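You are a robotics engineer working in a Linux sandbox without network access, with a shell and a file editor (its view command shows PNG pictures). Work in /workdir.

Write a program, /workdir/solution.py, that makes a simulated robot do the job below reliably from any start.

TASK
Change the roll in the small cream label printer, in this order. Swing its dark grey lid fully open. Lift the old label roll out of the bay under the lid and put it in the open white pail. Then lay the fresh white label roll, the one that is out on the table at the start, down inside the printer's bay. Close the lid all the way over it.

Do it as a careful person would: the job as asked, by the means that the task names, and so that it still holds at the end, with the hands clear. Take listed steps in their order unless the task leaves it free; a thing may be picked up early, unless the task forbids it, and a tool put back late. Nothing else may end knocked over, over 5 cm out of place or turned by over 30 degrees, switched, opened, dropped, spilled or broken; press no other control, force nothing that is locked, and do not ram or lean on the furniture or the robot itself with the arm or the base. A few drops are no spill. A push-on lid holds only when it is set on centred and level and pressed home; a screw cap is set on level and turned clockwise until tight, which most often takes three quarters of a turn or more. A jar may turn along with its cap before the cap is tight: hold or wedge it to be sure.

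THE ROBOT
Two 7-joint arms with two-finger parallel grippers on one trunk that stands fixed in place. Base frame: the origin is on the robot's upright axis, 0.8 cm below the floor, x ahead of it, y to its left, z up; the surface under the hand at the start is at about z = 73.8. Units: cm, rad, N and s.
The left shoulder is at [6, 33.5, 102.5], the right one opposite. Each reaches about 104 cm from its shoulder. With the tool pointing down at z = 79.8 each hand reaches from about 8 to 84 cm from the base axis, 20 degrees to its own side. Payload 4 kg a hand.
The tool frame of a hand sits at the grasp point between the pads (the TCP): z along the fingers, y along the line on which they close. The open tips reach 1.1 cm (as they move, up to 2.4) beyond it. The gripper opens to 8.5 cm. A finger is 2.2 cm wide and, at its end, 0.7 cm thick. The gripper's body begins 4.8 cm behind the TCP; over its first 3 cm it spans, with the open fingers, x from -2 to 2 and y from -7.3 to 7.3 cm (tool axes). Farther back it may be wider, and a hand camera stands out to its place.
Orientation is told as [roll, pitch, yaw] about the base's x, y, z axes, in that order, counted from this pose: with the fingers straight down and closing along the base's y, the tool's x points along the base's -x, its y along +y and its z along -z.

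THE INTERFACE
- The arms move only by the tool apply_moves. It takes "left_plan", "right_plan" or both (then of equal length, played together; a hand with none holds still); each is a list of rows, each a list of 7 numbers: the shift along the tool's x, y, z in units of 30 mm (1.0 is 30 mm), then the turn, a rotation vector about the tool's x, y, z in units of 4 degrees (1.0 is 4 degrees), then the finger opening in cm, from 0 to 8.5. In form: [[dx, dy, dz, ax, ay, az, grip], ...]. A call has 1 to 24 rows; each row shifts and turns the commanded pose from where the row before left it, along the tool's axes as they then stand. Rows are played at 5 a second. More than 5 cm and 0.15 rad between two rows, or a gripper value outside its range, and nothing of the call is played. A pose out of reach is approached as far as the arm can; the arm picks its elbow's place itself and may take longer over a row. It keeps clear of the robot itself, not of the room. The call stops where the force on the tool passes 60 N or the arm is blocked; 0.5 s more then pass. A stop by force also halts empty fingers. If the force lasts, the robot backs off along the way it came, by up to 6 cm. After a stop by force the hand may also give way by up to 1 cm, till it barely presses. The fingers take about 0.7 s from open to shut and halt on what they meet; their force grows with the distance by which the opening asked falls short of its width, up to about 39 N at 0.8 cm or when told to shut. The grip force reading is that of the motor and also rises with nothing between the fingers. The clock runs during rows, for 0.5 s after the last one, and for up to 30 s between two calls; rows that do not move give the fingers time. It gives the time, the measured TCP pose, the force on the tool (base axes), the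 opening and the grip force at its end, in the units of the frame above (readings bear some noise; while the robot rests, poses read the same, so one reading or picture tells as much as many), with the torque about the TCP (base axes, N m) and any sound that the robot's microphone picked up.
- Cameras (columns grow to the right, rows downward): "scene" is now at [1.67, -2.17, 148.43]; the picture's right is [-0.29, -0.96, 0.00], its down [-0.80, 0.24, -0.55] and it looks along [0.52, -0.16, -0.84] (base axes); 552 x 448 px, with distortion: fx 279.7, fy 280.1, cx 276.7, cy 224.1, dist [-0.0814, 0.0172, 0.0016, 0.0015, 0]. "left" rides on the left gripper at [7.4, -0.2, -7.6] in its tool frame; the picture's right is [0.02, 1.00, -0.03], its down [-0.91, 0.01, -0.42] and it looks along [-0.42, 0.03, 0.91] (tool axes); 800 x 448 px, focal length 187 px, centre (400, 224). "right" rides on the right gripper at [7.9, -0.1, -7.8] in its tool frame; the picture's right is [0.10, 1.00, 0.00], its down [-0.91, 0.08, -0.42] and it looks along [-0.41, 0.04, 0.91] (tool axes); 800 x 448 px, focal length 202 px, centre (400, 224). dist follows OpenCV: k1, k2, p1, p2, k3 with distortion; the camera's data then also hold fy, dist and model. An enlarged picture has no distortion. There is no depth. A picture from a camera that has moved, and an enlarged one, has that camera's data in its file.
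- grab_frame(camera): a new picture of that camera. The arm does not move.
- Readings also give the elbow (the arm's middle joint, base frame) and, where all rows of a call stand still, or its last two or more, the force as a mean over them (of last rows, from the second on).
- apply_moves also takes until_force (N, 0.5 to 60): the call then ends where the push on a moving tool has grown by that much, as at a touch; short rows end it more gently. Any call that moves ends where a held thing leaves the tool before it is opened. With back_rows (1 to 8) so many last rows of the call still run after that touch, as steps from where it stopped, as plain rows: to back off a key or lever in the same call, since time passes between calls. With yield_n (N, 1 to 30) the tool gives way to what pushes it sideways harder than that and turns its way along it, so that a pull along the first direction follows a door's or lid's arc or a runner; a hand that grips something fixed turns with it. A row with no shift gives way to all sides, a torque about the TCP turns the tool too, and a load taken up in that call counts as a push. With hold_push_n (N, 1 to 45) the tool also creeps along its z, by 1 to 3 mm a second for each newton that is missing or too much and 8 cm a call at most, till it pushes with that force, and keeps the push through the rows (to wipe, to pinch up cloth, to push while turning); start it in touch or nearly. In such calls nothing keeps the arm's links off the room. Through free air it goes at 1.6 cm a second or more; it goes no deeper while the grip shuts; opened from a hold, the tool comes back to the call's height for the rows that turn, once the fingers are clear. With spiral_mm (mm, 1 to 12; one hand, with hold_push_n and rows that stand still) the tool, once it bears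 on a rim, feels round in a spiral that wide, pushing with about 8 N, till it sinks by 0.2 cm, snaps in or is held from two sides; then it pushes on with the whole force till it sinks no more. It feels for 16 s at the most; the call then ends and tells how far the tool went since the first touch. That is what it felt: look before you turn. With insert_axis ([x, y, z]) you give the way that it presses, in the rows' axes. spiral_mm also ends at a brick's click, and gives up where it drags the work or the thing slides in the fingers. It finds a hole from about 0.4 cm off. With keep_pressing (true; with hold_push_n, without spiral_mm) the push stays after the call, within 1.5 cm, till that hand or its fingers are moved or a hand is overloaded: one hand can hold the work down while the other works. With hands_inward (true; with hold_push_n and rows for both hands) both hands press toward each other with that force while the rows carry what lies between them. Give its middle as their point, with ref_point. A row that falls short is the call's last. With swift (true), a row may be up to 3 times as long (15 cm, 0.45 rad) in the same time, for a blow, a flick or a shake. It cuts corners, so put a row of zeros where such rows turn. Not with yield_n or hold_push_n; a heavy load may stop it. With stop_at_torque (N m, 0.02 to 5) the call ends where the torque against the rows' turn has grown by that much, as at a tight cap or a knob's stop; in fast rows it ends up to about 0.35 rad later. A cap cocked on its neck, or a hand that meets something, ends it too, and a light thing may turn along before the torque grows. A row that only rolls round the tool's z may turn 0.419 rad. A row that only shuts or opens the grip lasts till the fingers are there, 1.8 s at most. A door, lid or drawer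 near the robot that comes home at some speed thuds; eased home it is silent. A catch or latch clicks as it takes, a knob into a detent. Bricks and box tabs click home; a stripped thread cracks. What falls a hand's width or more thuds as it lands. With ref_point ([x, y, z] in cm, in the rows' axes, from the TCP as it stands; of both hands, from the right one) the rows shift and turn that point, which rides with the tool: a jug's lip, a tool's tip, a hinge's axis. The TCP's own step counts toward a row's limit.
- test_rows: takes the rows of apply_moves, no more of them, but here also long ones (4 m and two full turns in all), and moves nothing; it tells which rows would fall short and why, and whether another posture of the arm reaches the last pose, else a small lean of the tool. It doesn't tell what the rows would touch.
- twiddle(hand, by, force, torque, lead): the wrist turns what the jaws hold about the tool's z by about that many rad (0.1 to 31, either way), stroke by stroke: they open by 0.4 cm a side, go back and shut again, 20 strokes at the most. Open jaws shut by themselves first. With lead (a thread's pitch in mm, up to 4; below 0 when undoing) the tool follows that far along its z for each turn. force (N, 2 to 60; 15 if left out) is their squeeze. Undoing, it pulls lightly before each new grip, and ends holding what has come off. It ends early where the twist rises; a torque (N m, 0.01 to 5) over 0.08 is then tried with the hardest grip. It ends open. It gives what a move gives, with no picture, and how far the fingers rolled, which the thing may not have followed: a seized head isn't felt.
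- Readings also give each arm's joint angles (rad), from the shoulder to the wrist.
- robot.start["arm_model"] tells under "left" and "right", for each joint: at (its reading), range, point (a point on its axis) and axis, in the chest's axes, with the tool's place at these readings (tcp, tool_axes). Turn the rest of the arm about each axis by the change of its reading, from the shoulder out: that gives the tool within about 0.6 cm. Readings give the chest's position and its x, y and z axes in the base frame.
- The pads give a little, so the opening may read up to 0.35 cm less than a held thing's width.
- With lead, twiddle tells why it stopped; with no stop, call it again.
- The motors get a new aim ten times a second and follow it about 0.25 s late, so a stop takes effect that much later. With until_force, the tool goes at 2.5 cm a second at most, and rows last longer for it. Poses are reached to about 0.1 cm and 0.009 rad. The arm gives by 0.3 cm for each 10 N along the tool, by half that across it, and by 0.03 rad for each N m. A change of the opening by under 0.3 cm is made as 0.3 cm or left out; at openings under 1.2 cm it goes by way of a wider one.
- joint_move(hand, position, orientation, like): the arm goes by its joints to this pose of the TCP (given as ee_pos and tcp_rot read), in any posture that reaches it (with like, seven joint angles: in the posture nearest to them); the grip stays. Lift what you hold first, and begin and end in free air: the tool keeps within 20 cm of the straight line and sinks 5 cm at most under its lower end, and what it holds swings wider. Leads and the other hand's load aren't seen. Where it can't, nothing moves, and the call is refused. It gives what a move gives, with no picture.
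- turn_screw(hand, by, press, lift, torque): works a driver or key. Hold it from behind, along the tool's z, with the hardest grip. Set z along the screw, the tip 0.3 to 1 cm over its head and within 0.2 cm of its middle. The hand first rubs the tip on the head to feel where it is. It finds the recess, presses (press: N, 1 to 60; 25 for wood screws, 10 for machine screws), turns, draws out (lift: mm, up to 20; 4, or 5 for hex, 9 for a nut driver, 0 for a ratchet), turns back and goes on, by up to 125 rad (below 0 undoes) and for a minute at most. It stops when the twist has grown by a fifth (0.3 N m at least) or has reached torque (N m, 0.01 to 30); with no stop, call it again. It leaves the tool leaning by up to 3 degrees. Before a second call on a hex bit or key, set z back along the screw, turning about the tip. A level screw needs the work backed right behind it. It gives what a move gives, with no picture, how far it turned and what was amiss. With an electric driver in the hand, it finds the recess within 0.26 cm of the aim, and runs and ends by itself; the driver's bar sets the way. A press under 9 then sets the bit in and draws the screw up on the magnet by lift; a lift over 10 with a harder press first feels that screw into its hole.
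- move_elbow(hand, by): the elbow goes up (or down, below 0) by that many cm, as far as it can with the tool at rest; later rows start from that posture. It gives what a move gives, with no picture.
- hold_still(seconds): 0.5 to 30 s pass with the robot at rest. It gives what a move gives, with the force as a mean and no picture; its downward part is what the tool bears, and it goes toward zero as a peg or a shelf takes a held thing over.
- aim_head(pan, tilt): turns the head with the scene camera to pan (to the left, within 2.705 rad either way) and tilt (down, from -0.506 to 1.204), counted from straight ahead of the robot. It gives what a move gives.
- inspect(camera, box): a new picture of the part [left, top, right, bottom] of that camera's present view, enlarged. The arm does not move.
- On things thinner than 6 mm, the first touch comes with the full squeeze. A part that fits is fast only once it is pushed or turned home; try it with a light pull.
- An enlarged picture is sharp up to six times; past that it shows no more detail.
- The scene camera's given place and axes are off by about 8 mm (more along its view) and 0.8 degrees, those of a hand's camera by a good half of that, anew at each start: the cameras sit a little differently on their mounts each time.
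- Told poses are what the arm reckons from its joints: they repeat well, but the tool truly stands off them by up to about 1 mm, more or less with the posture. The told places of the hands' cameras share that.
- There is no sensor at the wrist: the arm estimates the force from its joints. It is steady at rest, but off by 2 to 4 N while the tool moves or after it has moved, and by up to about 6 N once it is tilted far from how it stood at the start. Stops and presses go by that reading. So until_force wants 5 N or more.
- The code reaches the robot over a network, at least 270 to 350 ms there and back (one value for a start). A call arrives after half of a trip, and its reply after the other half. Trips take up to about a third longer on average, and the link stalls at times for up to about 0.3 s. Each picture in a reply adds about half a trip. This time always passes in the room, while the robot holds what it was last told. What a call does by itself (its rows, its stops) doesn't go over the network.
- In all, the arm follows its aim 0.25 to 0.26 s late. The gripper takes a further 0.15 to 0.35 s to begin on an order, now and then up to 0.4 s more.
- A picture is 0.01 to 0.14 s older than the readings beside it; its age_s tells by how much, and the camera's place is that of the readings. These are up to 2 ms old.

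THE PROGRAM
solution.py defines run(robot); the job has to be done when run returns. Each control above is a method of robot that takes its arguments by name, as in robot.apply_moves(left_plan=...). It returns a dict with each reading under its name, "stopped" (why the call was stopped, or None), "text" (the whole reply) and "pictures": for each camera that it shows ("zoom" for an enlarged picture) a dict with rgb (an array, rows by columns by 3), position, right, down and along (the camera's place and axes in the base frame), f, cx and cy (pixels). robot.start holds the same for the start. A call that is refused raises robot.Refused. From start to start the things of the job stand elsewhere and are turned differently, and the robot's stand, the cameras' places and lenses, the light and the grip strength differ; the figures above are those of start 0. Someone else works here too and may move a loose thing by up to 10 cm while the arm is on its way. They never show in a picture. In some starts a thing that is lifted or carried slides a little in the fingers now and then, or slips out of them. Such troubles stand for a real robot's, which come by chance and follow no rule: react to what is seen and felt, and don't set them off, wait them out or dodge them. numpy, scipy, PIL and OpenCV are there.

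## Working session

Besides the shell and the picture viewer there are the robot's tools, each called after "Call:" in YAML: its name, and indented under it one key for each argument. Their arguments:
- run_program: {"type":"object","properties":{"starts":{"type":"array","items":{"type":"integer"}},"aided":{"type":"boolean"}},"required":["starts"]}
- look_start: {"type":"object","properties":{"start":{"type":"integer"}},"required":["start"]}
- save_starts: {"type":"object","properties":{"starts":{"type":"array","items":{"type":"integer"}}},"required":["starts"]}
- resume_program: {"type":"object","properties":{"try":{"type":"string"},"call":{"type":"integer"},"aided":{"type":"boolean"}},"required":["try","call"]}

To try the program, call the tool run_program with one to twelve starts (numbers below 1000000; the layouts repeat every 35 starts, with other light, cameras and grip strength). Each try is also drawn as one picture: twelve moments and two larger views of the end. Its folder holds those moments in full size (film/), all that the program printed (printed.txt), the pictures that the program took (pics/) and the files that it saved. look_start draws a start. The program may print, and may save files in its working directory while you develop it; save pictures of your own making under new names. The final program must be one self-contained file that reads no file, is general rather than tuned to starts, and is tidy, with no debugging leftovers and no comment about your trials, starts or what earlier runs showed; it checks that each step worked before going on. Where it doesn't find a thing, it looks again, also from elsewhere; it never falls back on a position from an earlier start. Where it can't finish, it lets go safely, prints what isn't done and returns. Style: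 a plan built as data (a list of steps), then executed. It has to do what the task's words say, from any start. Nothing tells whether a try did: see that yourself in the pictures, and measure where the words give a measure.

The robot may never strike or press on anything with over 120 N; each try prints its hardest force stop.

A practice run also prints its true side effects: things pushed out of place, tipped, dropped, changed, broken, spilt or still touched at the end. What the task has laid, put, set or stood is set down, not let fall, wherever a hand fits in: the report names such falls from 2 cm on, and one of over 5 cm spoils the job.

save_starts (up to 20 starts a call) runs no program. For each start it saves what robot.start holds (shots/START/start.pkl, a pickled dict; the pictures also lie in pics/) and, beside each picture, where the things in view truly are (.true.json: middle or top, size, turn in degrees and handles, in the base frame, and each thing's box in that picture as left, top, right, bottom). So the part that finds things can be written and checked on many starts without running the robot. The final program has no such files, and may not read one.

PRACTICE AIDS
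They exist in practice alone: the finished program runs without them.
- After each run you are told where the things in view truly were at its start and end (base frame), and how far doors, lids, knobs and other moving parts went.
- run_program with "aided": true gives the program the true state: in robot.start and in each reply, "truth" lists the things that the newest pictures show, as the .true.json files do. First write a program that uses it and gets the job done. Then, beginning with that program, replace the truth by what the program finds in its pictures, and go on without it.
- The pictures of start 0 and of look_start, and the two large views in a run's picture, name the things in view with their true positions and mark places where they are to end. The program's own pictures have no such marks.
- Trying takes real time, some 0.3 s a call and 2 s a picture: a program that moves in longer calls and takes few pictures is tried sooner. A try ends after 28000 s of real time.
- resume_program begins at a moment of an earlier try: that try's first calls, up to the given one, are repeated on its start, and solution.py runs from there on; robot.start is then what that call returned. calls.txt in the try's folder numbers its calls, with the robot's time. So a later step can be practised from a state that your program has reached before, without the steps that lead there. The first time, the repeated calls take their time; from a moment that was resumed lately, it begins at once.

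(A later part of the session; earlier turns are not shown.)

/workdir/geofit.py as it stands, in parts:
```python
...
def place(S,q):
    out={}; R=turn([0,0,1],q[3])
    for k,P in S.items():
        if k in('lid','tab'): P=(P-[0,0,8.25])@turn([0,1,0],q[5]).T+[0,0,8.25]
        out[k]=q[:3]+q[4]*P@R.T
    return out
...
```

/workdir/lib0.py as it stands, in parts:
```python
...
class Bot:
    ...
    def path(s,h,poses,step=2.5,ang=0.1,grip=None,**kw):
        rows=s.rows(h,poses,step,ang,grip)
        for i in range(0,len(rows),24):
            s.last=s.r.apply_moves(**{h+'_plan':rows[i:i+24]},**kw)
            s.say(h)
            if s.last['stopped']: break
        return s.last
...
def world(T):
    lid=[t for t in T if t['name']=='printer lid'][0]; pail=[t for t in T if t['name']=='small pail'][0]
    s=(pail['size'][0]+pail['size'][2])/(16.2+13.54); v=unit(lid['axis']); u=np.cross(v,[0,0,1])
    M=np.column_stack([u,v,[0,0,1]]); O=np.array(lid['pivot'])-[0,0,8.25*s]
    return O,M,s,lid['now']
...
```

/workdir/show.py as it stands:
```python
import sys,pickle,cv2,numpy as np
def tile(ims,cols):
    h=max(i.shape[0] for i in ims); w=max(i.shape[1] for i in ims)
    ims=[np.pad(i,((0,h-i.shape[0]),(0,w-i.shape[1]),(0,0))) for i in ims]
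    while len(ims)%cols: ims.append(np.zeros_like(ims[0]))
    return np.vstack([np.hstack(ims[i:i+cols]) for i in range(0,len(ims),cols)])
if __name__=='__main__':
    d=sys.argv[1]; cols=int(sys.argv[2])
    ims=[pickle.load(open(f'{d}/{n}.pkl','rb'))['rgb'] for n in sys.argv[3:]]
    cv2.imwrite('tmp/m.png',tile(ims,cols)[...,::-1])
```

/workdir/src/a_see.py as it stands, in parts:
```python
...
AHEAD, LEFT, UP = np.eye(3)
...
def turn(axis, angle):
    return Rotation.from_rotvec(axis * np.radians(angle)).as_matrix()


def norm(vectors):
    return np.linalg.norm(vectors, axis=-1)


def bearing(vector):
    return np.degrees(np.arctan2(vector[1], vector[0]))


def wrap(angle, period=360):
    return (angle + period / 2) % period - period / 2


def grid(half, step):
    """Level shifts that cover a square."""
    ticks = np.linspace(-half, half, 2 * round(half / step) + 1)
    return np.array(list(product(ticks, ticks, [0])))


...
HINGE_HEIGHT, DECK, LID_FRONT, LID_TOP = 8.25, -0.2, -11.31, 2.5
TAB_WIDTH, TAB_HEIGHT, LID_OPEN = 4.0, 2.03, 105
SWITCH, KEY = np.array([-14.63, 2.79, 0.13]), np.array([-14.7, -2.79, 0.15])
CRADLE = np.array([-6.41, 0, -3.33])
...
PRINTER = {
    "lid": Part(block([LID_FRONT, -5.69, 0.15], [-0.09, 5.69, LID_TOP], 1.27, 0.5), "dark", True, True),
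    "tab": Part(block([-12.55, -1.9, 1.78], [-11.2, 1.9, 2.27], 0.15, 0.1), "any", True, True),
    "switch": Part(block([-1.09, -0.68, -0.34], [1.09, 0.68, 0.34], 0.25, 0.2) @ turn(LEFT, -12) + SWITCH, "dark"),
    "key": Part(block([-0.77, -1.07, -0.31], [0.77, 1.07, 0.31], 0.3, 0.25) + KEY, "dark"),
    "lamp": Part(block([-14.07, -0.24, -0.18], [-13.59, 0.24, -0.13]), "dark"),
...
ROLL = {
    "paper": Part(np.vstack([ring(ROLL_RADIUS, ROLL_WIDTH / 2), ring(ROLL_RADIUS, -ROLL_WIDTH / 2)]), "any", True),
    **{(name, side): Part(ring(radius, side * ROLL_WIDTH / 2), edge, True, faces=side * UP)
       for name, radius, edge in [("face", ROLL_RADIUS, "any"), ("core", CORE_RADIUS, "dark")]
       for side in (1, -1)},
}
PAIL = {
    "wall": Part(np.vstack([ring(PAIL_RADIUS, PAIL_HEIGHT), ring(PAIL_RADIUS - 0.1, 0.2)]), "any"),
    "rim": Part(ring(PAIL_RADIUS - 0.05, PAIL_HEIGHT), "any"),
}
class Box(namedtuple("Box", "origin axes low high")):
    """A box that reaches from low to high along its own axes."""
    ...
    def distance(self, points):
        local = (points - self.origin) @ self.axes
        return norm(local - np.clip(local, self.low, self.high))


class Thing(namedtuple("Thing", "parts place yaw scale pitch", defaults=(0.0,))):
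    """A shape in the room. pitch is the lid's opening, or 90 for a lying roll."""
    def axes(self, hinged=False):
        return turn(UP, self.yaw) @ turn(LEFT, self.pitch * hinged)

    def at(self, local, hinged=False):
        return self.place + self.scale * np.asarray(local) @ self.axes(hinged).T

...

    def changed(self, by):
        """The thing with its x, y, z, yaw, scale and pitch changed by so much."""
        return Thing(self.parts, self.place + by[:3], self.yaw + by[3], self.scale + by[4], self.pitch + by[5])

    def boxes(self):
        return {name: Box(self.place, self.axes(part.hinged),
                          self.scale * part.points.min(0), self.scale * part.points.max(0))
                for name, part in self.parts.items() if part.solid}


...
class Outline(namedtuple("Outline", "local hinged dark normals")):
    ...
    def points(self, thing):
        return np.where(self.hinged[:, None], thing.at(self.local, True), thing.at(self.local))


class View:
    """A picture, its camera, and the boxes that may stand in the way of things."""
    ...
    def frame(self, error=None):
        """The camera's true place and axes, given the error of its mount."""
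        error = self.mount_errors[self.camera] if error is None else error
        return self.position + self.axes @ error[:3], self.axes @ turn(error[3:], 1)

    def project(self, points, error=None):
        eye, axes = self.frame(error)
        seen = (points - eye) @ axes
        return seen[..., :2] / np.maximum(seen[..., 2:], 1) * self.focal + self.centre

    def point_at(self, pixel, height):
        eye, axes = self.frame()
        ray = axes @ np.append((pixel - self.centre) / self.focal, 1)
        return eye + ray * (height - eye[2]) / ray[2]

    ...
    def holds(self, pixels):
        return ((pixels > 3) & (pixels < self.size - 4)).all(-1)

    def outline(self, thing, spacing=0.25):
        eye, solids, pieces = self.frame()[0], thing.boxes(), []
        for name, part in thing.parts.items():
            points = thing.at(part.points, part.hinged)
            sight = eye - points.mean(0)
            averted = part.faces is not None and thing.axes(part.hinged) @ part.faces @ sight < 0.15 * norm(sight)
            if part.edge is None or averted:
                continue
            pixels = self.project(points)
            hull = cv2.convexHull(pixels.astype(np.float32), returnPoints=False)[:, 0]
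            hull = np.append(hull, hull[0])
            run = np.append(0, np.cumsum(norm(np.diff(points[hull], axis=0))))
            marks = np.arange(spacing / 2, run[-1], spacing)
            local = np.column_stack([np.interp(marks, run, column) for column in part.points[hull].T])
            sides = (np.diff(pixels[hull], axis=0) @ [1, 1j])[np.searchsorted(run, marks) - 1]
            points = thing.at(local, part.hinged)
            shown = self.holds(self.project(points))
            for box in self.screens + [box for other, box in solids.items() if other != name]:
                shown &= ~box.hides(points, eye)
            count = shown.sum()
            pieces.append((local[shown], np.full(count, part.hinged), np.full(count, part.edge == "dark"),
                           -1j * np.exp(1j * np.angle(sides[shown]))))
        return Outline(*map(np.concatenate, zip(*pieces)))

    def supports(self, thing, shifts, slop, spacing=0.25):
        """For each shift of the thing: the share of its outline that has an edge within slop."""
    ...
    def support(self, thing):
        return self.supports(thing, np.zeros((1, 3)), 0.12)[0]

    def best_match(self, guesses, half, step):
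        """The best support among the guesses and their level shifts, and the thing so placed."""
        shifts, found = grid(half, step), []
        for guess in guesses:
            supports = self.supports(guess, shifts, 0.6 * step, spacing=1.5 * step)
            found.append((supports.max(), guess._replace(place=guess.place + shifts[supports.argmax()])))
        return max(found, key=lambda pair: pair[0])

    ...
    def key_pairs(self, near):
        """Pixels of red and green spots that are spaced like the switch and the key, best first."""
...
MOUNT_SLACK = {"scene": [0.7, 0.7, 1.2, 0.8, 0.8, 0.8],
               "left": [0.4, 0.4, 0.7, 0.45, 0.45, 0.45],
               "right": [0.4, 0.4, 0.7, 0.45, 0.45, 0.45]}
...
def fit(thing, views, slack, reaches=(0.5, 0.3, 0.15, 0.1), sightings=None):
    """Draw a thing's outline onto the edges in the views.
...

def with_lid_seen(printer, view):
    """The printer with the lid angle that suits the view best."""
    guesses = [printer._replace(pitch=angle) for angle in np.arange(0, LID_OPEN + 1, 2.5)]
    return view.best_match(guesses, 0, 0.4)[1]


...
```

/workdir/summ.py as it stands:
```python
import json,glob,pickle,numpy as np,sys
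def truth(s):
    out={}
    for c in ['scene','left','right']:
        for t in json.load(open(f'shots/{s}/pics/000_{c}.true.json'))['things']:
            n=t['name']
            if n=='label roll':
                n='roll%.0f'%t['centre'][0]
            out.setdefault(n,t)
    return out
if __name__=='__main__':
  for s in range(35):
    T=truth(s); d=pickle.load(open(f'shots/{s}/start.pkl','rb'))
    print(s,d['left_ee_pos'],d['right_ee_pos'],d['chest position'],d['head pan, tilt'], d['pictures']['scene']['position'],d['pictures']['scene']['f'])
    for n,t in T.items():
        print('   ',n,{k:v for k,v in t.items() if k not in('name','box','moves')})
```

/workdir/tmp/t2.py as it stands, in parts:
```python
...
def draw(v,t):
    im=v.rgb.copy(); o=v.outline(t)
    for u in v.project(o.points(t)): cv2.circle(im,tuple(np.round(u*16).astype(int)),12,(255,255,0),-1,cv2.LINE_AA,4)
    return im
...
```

```bash
cd /workdir && cat > tmp/t3.py <<'EOF'
import sys; sys.path[:0]=['.','src']
from a_see import *
def attitude(h,l): return turn(UP,h)@turn(LEFT,-l)@np.diag([1,-1,-1.])
def tip(w): return 1.1+np.sqrt(5.749**2-(3.7-(8.54-w)/2)**2)-4.4
def boxes(p,R,w):
    t=tip(w)
    S=[(-1.1,1.1,w/2+0.9,t-3.75,t),(-1.9,1.9,w/2+3.05,-5.5,t-4.5),(-2,2,min(6.8,w/2+6.2),-9.5,-5.5),(-3.7,3.7,3.7,-31,-7.8),(2,9.5,2.3,-11.5,-7.8),(-5.8,-3,2.3,-12,-8.3),(0,7.3,4.6,-17,-14)]
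    return [Box(p,R,np.array([a,-y,c]),np.array([b,y,d])) for a,b,y,c,d in S]
G=np.array(list(product(np.linspace(0,1,5),repeat=3)))
def pts(B): return np.vstack([b.origin+(b.low+G*(b.high-b.low))@b.axes.T for b in B])
def dist(A,B): 
    a,b=pts(A),pts(B); return min(min(x.distance(b).min() for x in A),min(x.distance(a).min() for x in B))
s=.93
P=Thing(PRINTER,np.zeros(3),0,s)
keys=[Box(np.zeros(3),np.eye(3),s*PRINTER[k].points.min(0),s*PRINTER[k].points.max(0)) for k in('switch','key')]
def pinch(al,l):
    R=attitude(0,l); X=P._replace(pitch=al).at([-11.3-.75/s,0,2.03],True); return boxes(X-R@[.7,0,tip(4*s)-.4],R,4*s)
for spot in ([-16.6,0,DECK],[-16.8,1,DECK]):
  print(spot)
  for h in(-90,-75,-60,-45):
    for l in (55,65,75):
        out=[]
        for roll in (0,-30,30):
            R=attitude(h,l)@turn(UP,roll); H=boxes(P.at(spot)-R@[-1.1,0,tip(0)],R,0)
            out.append([round(min(dist(H,pinch(al,pl)) for al in(0,15)),1).item() for pl in (10,20,28)])
        R=attitude(h,l); H=boxes(P.at(spot)-R@[-1.1,0,tip(0)],R,0)
        print(h,l,out,'keys %.1f'%dist(H,keys),'low %.1f'%pts(H[1:])[:,2].min())
EOF
python3 tmp/t3.py; python3 - <<'EOF'
import cv2,numpy as np,sys
sys.path.insert(0,'/workdir')
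from show import tile
import pickle
ims=[pickle.load(open(f'/workdir/runs/{n}.pkl','rb'))['rgb'] for n in ['005_start14/pinch0','005_start14/pinch55','005_start14/right0','005_start14/hold','006_start19/overpail','006_start19/overbay']]
cv2.imwrite('/workdir/tmp/m.png',tile(ims,2)[...,::-1])
d=pickle.load(open('/workdir/shots/0/start.pkl','rb')); print([j['range'] for j in d['arm_model']['left']['joints']] if 'joints' in d['arm_model']['left'] else d['arm_model']['left'])
EOF
```

```text
[-16.6, 0, -0.2]
-90 55 [[0.0, 0.0, 0.0], [0.0, 0.0, 0.0], [0.0, 0.0, 0.0]] keys 0.5 low 1.7
-90 65 [[0.0, 0.0, 0.0], [0.0, 0.0, 0.0], [0.0, 0.0, 0.0]] keys 0.1 low 0.1
-90 75 [[0.3, 0.3, 0.1], [0.4, 0.3, 0.0], [0.1, 0.0, 0.0]] keys 0.0 low -2.0
-75 55 [[0.0, 0.0, 0.0], [0.0, 0.0, 0.0], [0.0, 0.0, 0.0]] keys 0.5 low 1.7
-75 65 [[0.0, 0.0, 0.0], [0.0, 0.0, 0.0], [0.1, 0.0, 0.0]] keys 0.4 low 0.1
-75 75 [[0.4, 0.2, 0.0], [0.5, 0.6, 0.3], [0.8, 0.0, 0.0]] keys 0.4 low -2.0
-60 55 [[0.0, 0.0, 0.0], [0.0, 0.0, 0.0], [0.0, 0.0, 0.0]] keys 0.8 low 1.7
-60 65 [[0.4, 0.0, 0.0], [0.0, 0.0, 0.0], [0.0, 0.0, 0.0]] keys 0.8 low 0.1
-60 75 [[1.2, 0.4, 0.0], [0.6, 0.6, 0.6], [1.3, 0.9, 0.2]] keys 0.8 low -2.0
-45 55 [[0.0, 0.0, 0.0], [0.0, 0.0, 0.0], [0.0, 0.0, 0.0]] keys 1.0 low 1.7
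-45 65 [[0.1, 0.0, 0.0], [0.1, 0.0, 0.0], [0.9, 0.0, 0.0]] keys 1.0 low 0.1
-45 75 [[1.3, 1.1, 0.1], [0.9, 0.9, 0.3], [2.0, 0.9, 0.2]] keys 1.0 low -2.0
[-16.8, 1, -0.2]
-90 55 [[0.0, 0.0, 0.0], [0.0, 0.0, 0.0], [0.0, 0.0, 0.0]] keys 0.1 low 1.7
-90 65 [[0.0, 0.0, 0.0], [0.0, 0.0, 0.0], [0.0, 0.0, 0.0]] keys 0.1 low 0.1
-90 75 [[1.3, 0.8, 0.3], [0.7, 0.6, 0.0], [0.3, 0.1, 0.0]] keys 0.1 low -2.0
-75 55 [[0.0, 0.0, 0.0], [0.0, 0.0, 0.0], [0.0, 0.0, 0.0]] keys 0.3 low 1.7
-75 65 [[0.0, 0.0, 0.0], [0.0, 0.0, 0.0], [0.5, 0.0, 0.0]] keys 0.3 low 0.1
-75 75 [[1.4, 0.9, 0.3], [0.7, 0.7, 0.5], [1.0, 0.2, 0.0]] keys 0.3 low -2.0
-60 55 [[0.0, 0.0, 0.0], [0.0, 0.0, 0.0], [0.0, 0.0, 0.0]] keys 0.4 low 1.7
-60 65 [[0.4, 0.0, 0.0], [0.1, 0.0, 0.0], [0.4, 0.1, 0.0]] keys 0.4 low 0.1
-60 75 [[1.4, 1.0, 0.5], [0.8, 0.8, 0.8], [1.8, 1.1, 0.4]] keys 0.4 low -2.0
-45 55 [[0.0, 0.0, 0.0], [0.0, 0.0, 0.0], [0.0, 0.0, 0.0]] keys 0.5 low 1.7
-45 65 [[0.8, 0.0, 0.0], [0.9, 0.1, 0.0], [1.1, 0.0, 0.0]] keys 0.5 low 0.1
-45 75 [[1.5, 1.3, 0.7], [1.0, 1.0, 1.0], [2.2, 1.6, 1.0]] keys 0.5 low -2.0
{'at': [0.00244, 0.14451, -0.38275, 1.33273, 0.05376, 1.67464, 2.766], 'range': [[-3.05433, 3.05433], [-2.19911, 2.19911], [-3.05433, 3.05433], [0.03491, 2.53073], [-3.05433, 3.05433], [-2.04204, 2.04204], [-3.05433, 3.05433]], 'point': [[6.0, 33.0, -12.84], [6.0, 33.54, 0.0], [9.03, 34.17, 20.82], [11.82, 33.57, 41.67], [30.87, 25.37, 43.86], [40.66, 21.49, 44.96], [40.65, 21.47, 28.22]], 'axis': [[0.0, 0.0, -1.0], [0.0024, 1.0, 0.0], [0.1439, -0.0003, 0.9896], [0.3717, 0.9268, -0.0538], [0.9252, -0.3651, 0.1035], [0.3671, 0.9302, -0.0003], [-0.0001, -0.0002, -1.0]], 'slides': [False, False, False, False, False, False, False], 'tcp': [40.65, 21.46, 14.01], 'tool_axes': [[-1.0, 0.0003, 0.0001], [0.0003, 1.0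, -0.0002], [-0.0001, -0.0002, -1.0]]}
```

View /workdir/tmp/m.png

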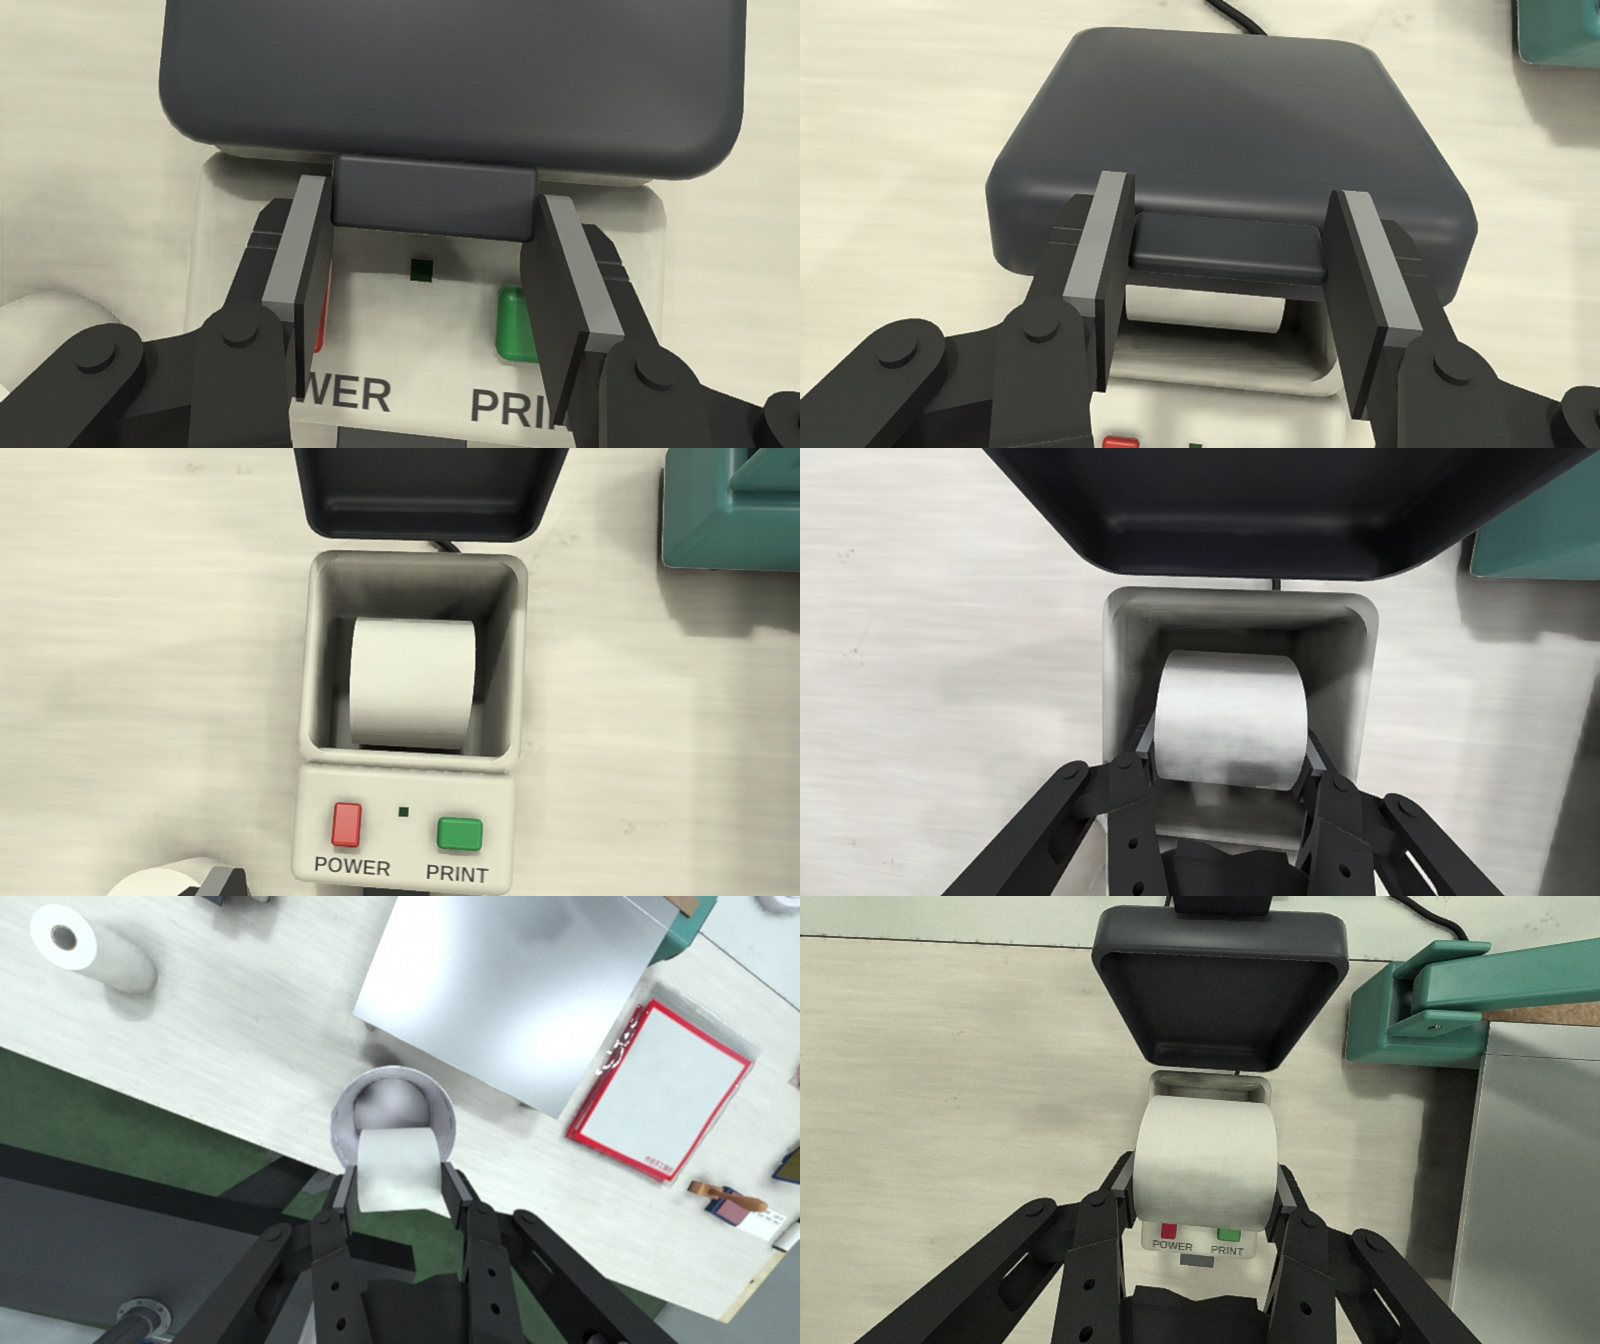

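```bash
cd /workdir && python3 - <<'EOF'
s=open('src/a_see.py').read()
s=s.replace('''                for name, part in self.parts.items() if part.solid}
''','''                for name, part in self.parts.items()}

    def solids(self):
        return {name: box for name, box in self.boxes().items() if self.parts[name].solid}
''')
s=s.replace("self.frame()[0], thing.boxes(), []","self.frame()[0], thing.solids(), []")
s=s.replace('''    def changed(self, by):''','''    def shifted(self, by):
        return self._replace(place=self.place + by)

    def changed(self, by):''')
s=s.replace("guess._replace(place=guess.place + shifts[supports.argmax()])","guess.shifted(shifts[supports.argmax()])")
s=s[:s.index('def with_lid_seen')]+'''def printers_at_keys(view, near, scale):
    """Printers of this scale whose switch and key lie on the view's red and green spots."""
    eye = view.frame()[0]
    for pair in view.key_pairs(near):
        switch, key = (view.point_at(pixel, eye[2] - 1) - eye for pixel in pair)
        middle = eye + (switch + key) / 2 * scale * norm(SWITCH - KEY) / norm(switch - key)
        printer = Thing(PRINTER, middle, wrap(bearing(switch - key) - bearing(SWITCH - KEY)), scale)
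        printer = printer._replace(place=printer.at(-(SWITCH + KEY) / 2))
        lids = [printer._replace(pitch=angle) for angle in np.arange(0, LID_OPEN + 1, 2.5)]
        yield view.best_match(lids, 0, 0.6)[1]


def stances(thing, yaws=range(0, 180, 15)):
    """The ways in which a roll or the pail may rest at its place."""
    if thing.parts is not ROLL:
        return [thing]
    return [thing._replace(pitch=0)] + [thing._replace(pitch=90, yaw=thing.yaw + yaw) for yaw in yaws]


def proposals(view, thing, half):
    """Places up to about half from the expected one at which the view may show the thing, best first."""
    if thing.parts is PRINTER:
        return list(printers_at_keys(view, thing.at(KEY), thing.scale))
    tiles = [thing.shifted(shift) for shift in grid(half, 8)]
    found = [view.best_match(stances(tile), 4, 0.5) for tile in tiles if view.holds(view.project(tile.place))]
    return [guess for _, guess in sorted(found, key=lambda pair: -pair[0])]


def refined(guess, view):
    """The thing fitted to a close view, beginning at a rough guess."""
    if guess.parts is PRINTER:
        guess = next(printers_at_keys(view, guess.at(KEY), guess.scale), guess)
        return fit(guess, [view], [2, 2, 2, 5, 0, 5], (0.8, 0.5, 0.3, 0.15, 0.1))
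    guess = view.best_match(stances(guess, range(0, 180, 10)), 1.2, 0.3)[1]
    return fit(guess, [view], [1, 1, 1, 10, 0, 0] if guess.parts is ROLL else [1, 1, 0, 0, 0.01, 0])
'''
open('src/a_see.py','w').write(s)
EOF
cat > tmp/t4.py <<'EOF'
import sys,pickle,time; sys.path[:0]=['.','src','tmp']
from t2 import *
E={c:np.zeros(6) for c in MOUNT_SLACK}; ims=[]
for st,n,kind in [(14,'005_start14/right0',90),(14,'005_start14/left0',-1),(19,'006_start19/stand',0),(19,'006_start19/stand2_full',0),(19,'006_start19/lie',90),(19,'007_start19/pail0','p'),(25,'007_start25/pail0','p'),(25,'007_start25/pail2','p'),(19,'006_start19/overpail_s','p')]:
    O,M,s,a=world(list(truth(st).values())); tp=Thing(PRINTER,O+UP*8.25*s,bearing(M[:,0]),s,105)
    d=pickle.load(open(f'runs/{n}.pkl','rb')); v=View(d,'left',E,tp.solids().values())
    if kind=='p': t=[t for t in d['truth'] if t['name']=='small pail'][0]; g=Thing(PAIL,np.r_[t['centre'][:2],O[2]],0,s)
    elif kind==-1: g=Thing(ROLL,tp.at(CRADLE),90,s,90)
    else:
        t=min([t for t in d['truth'] if t['name']=='label roll'],key=lambda t:norm(t['centre']-v.position)); g=Thing(ROLL,np.array(t['centre']),0,s,kind)
    t0=time.time(); P=proposals(v,g,8); t1=time.time()-t0
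    F=[refined(p,v) for p in P[:4]]
    print(n,round(t1,1),round(v.grain,2),[(round(float(v.support(f)),2),int(f.pitch),(f.place-g.place).round(1).tolist()) for f in F]); ims.append(draw(v,F[0]))
cv2.imwrite('tmp/m.png',cv2.resize(tile(ims,3),None,fx=.7,fy=.7,interpolation=cv2.INTER_AREA)[...,::-1])
EOF
python3 tmp/t4.py
```

```text
005_start14/right0 0.2 1.22 [(0.9, 90, [-0.3, -0.6, 0.8]), (0.0, 90, [-8.4, -1.7, 0.3]), (0.0, 90, [-8.6, -3.8, -0.3]), (0.0, 90, [13.5, 3.0, 0.2])]
005_start14/left0 0.2 1.24 [(0.52, 0, [-8.3, -0.8, 0.2]), (0.47, 90, [3.3, 1.6, -0.0]), (0.7, 90, [13.0, 3.1, 0.2]), (0.0, 90, [12.1, 1.8, -0.3])]
006_start19/stand 0.2 1.09 [(0.98, 0, [0.5, -0.2, 0.3]), (0.25, 90, [-4.4, 0.4, -0.4]), (0.24, 90, [-3.6, -6.2, -0.6]), (0.24, 90, [-1.6, 6.5, -0.0])]
006_start19/stand2_full 0.2 1.52 [(0.85, 0, [0.1, -0.1, 0.5]), (0.49, 90, [-9.5, 5.2, 0.3]), (0.35, 90, [-4.2, 4.2, 0.0]), (0.48, 90, [10.9, 1.7, 0.4])]
006_start19/lie 0.2 1.08 [(0.83, 90, [0.5, 0.0, 0.3]), (0.39, 90, [-6.0, -0.2, 0.2]), (0.25, 90, [0.3, 6.9, -0.4]), (0.25, 90, [-2.8, -5.9, 0.3])]
007_start19/pail0 0.0 1.27 [(0.96, 0, [-0.2, -0.4, 0.0]), (0.23, 0, [-9.3, -2.9, 0.0]), (0.3, 0, [2.5, 0.9, 0.0]), (0.15, 0, [4.6, 3.4, 0.0])]
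007_start25/pail0 0.0 1.62 [(0.56, 0, [0.5, 0.3, 0.0]), (0.24, 0, [4.0, 0.2, 0.0]), (0.29, 0, [0.6, -3.6, 0.0]), (0.27, 0, [1.2, 3.7, 0.0])]
007_start25/pail2 0.0 1.58 [(0.81, 0, [0.4, -0.5, 0.0]), (0.27, 0, [1.6, 5.1, 0.0]), (0.37, 0, [-11.1, 11.8, 0.0]), (0.32, 0, [2.7, -1.3, 0.0])]
006_start19/overpail_s 0.0 1.36 [(0.75, 0, [-0.8, 0.0, 0.0]), (0.5, 0, [-11.3, -10.5, 0.0]), (0.3, 0, [5.0, -4.8, 0.0]), (0.31, 0, [4.9, -4.8, 0.0])]
```

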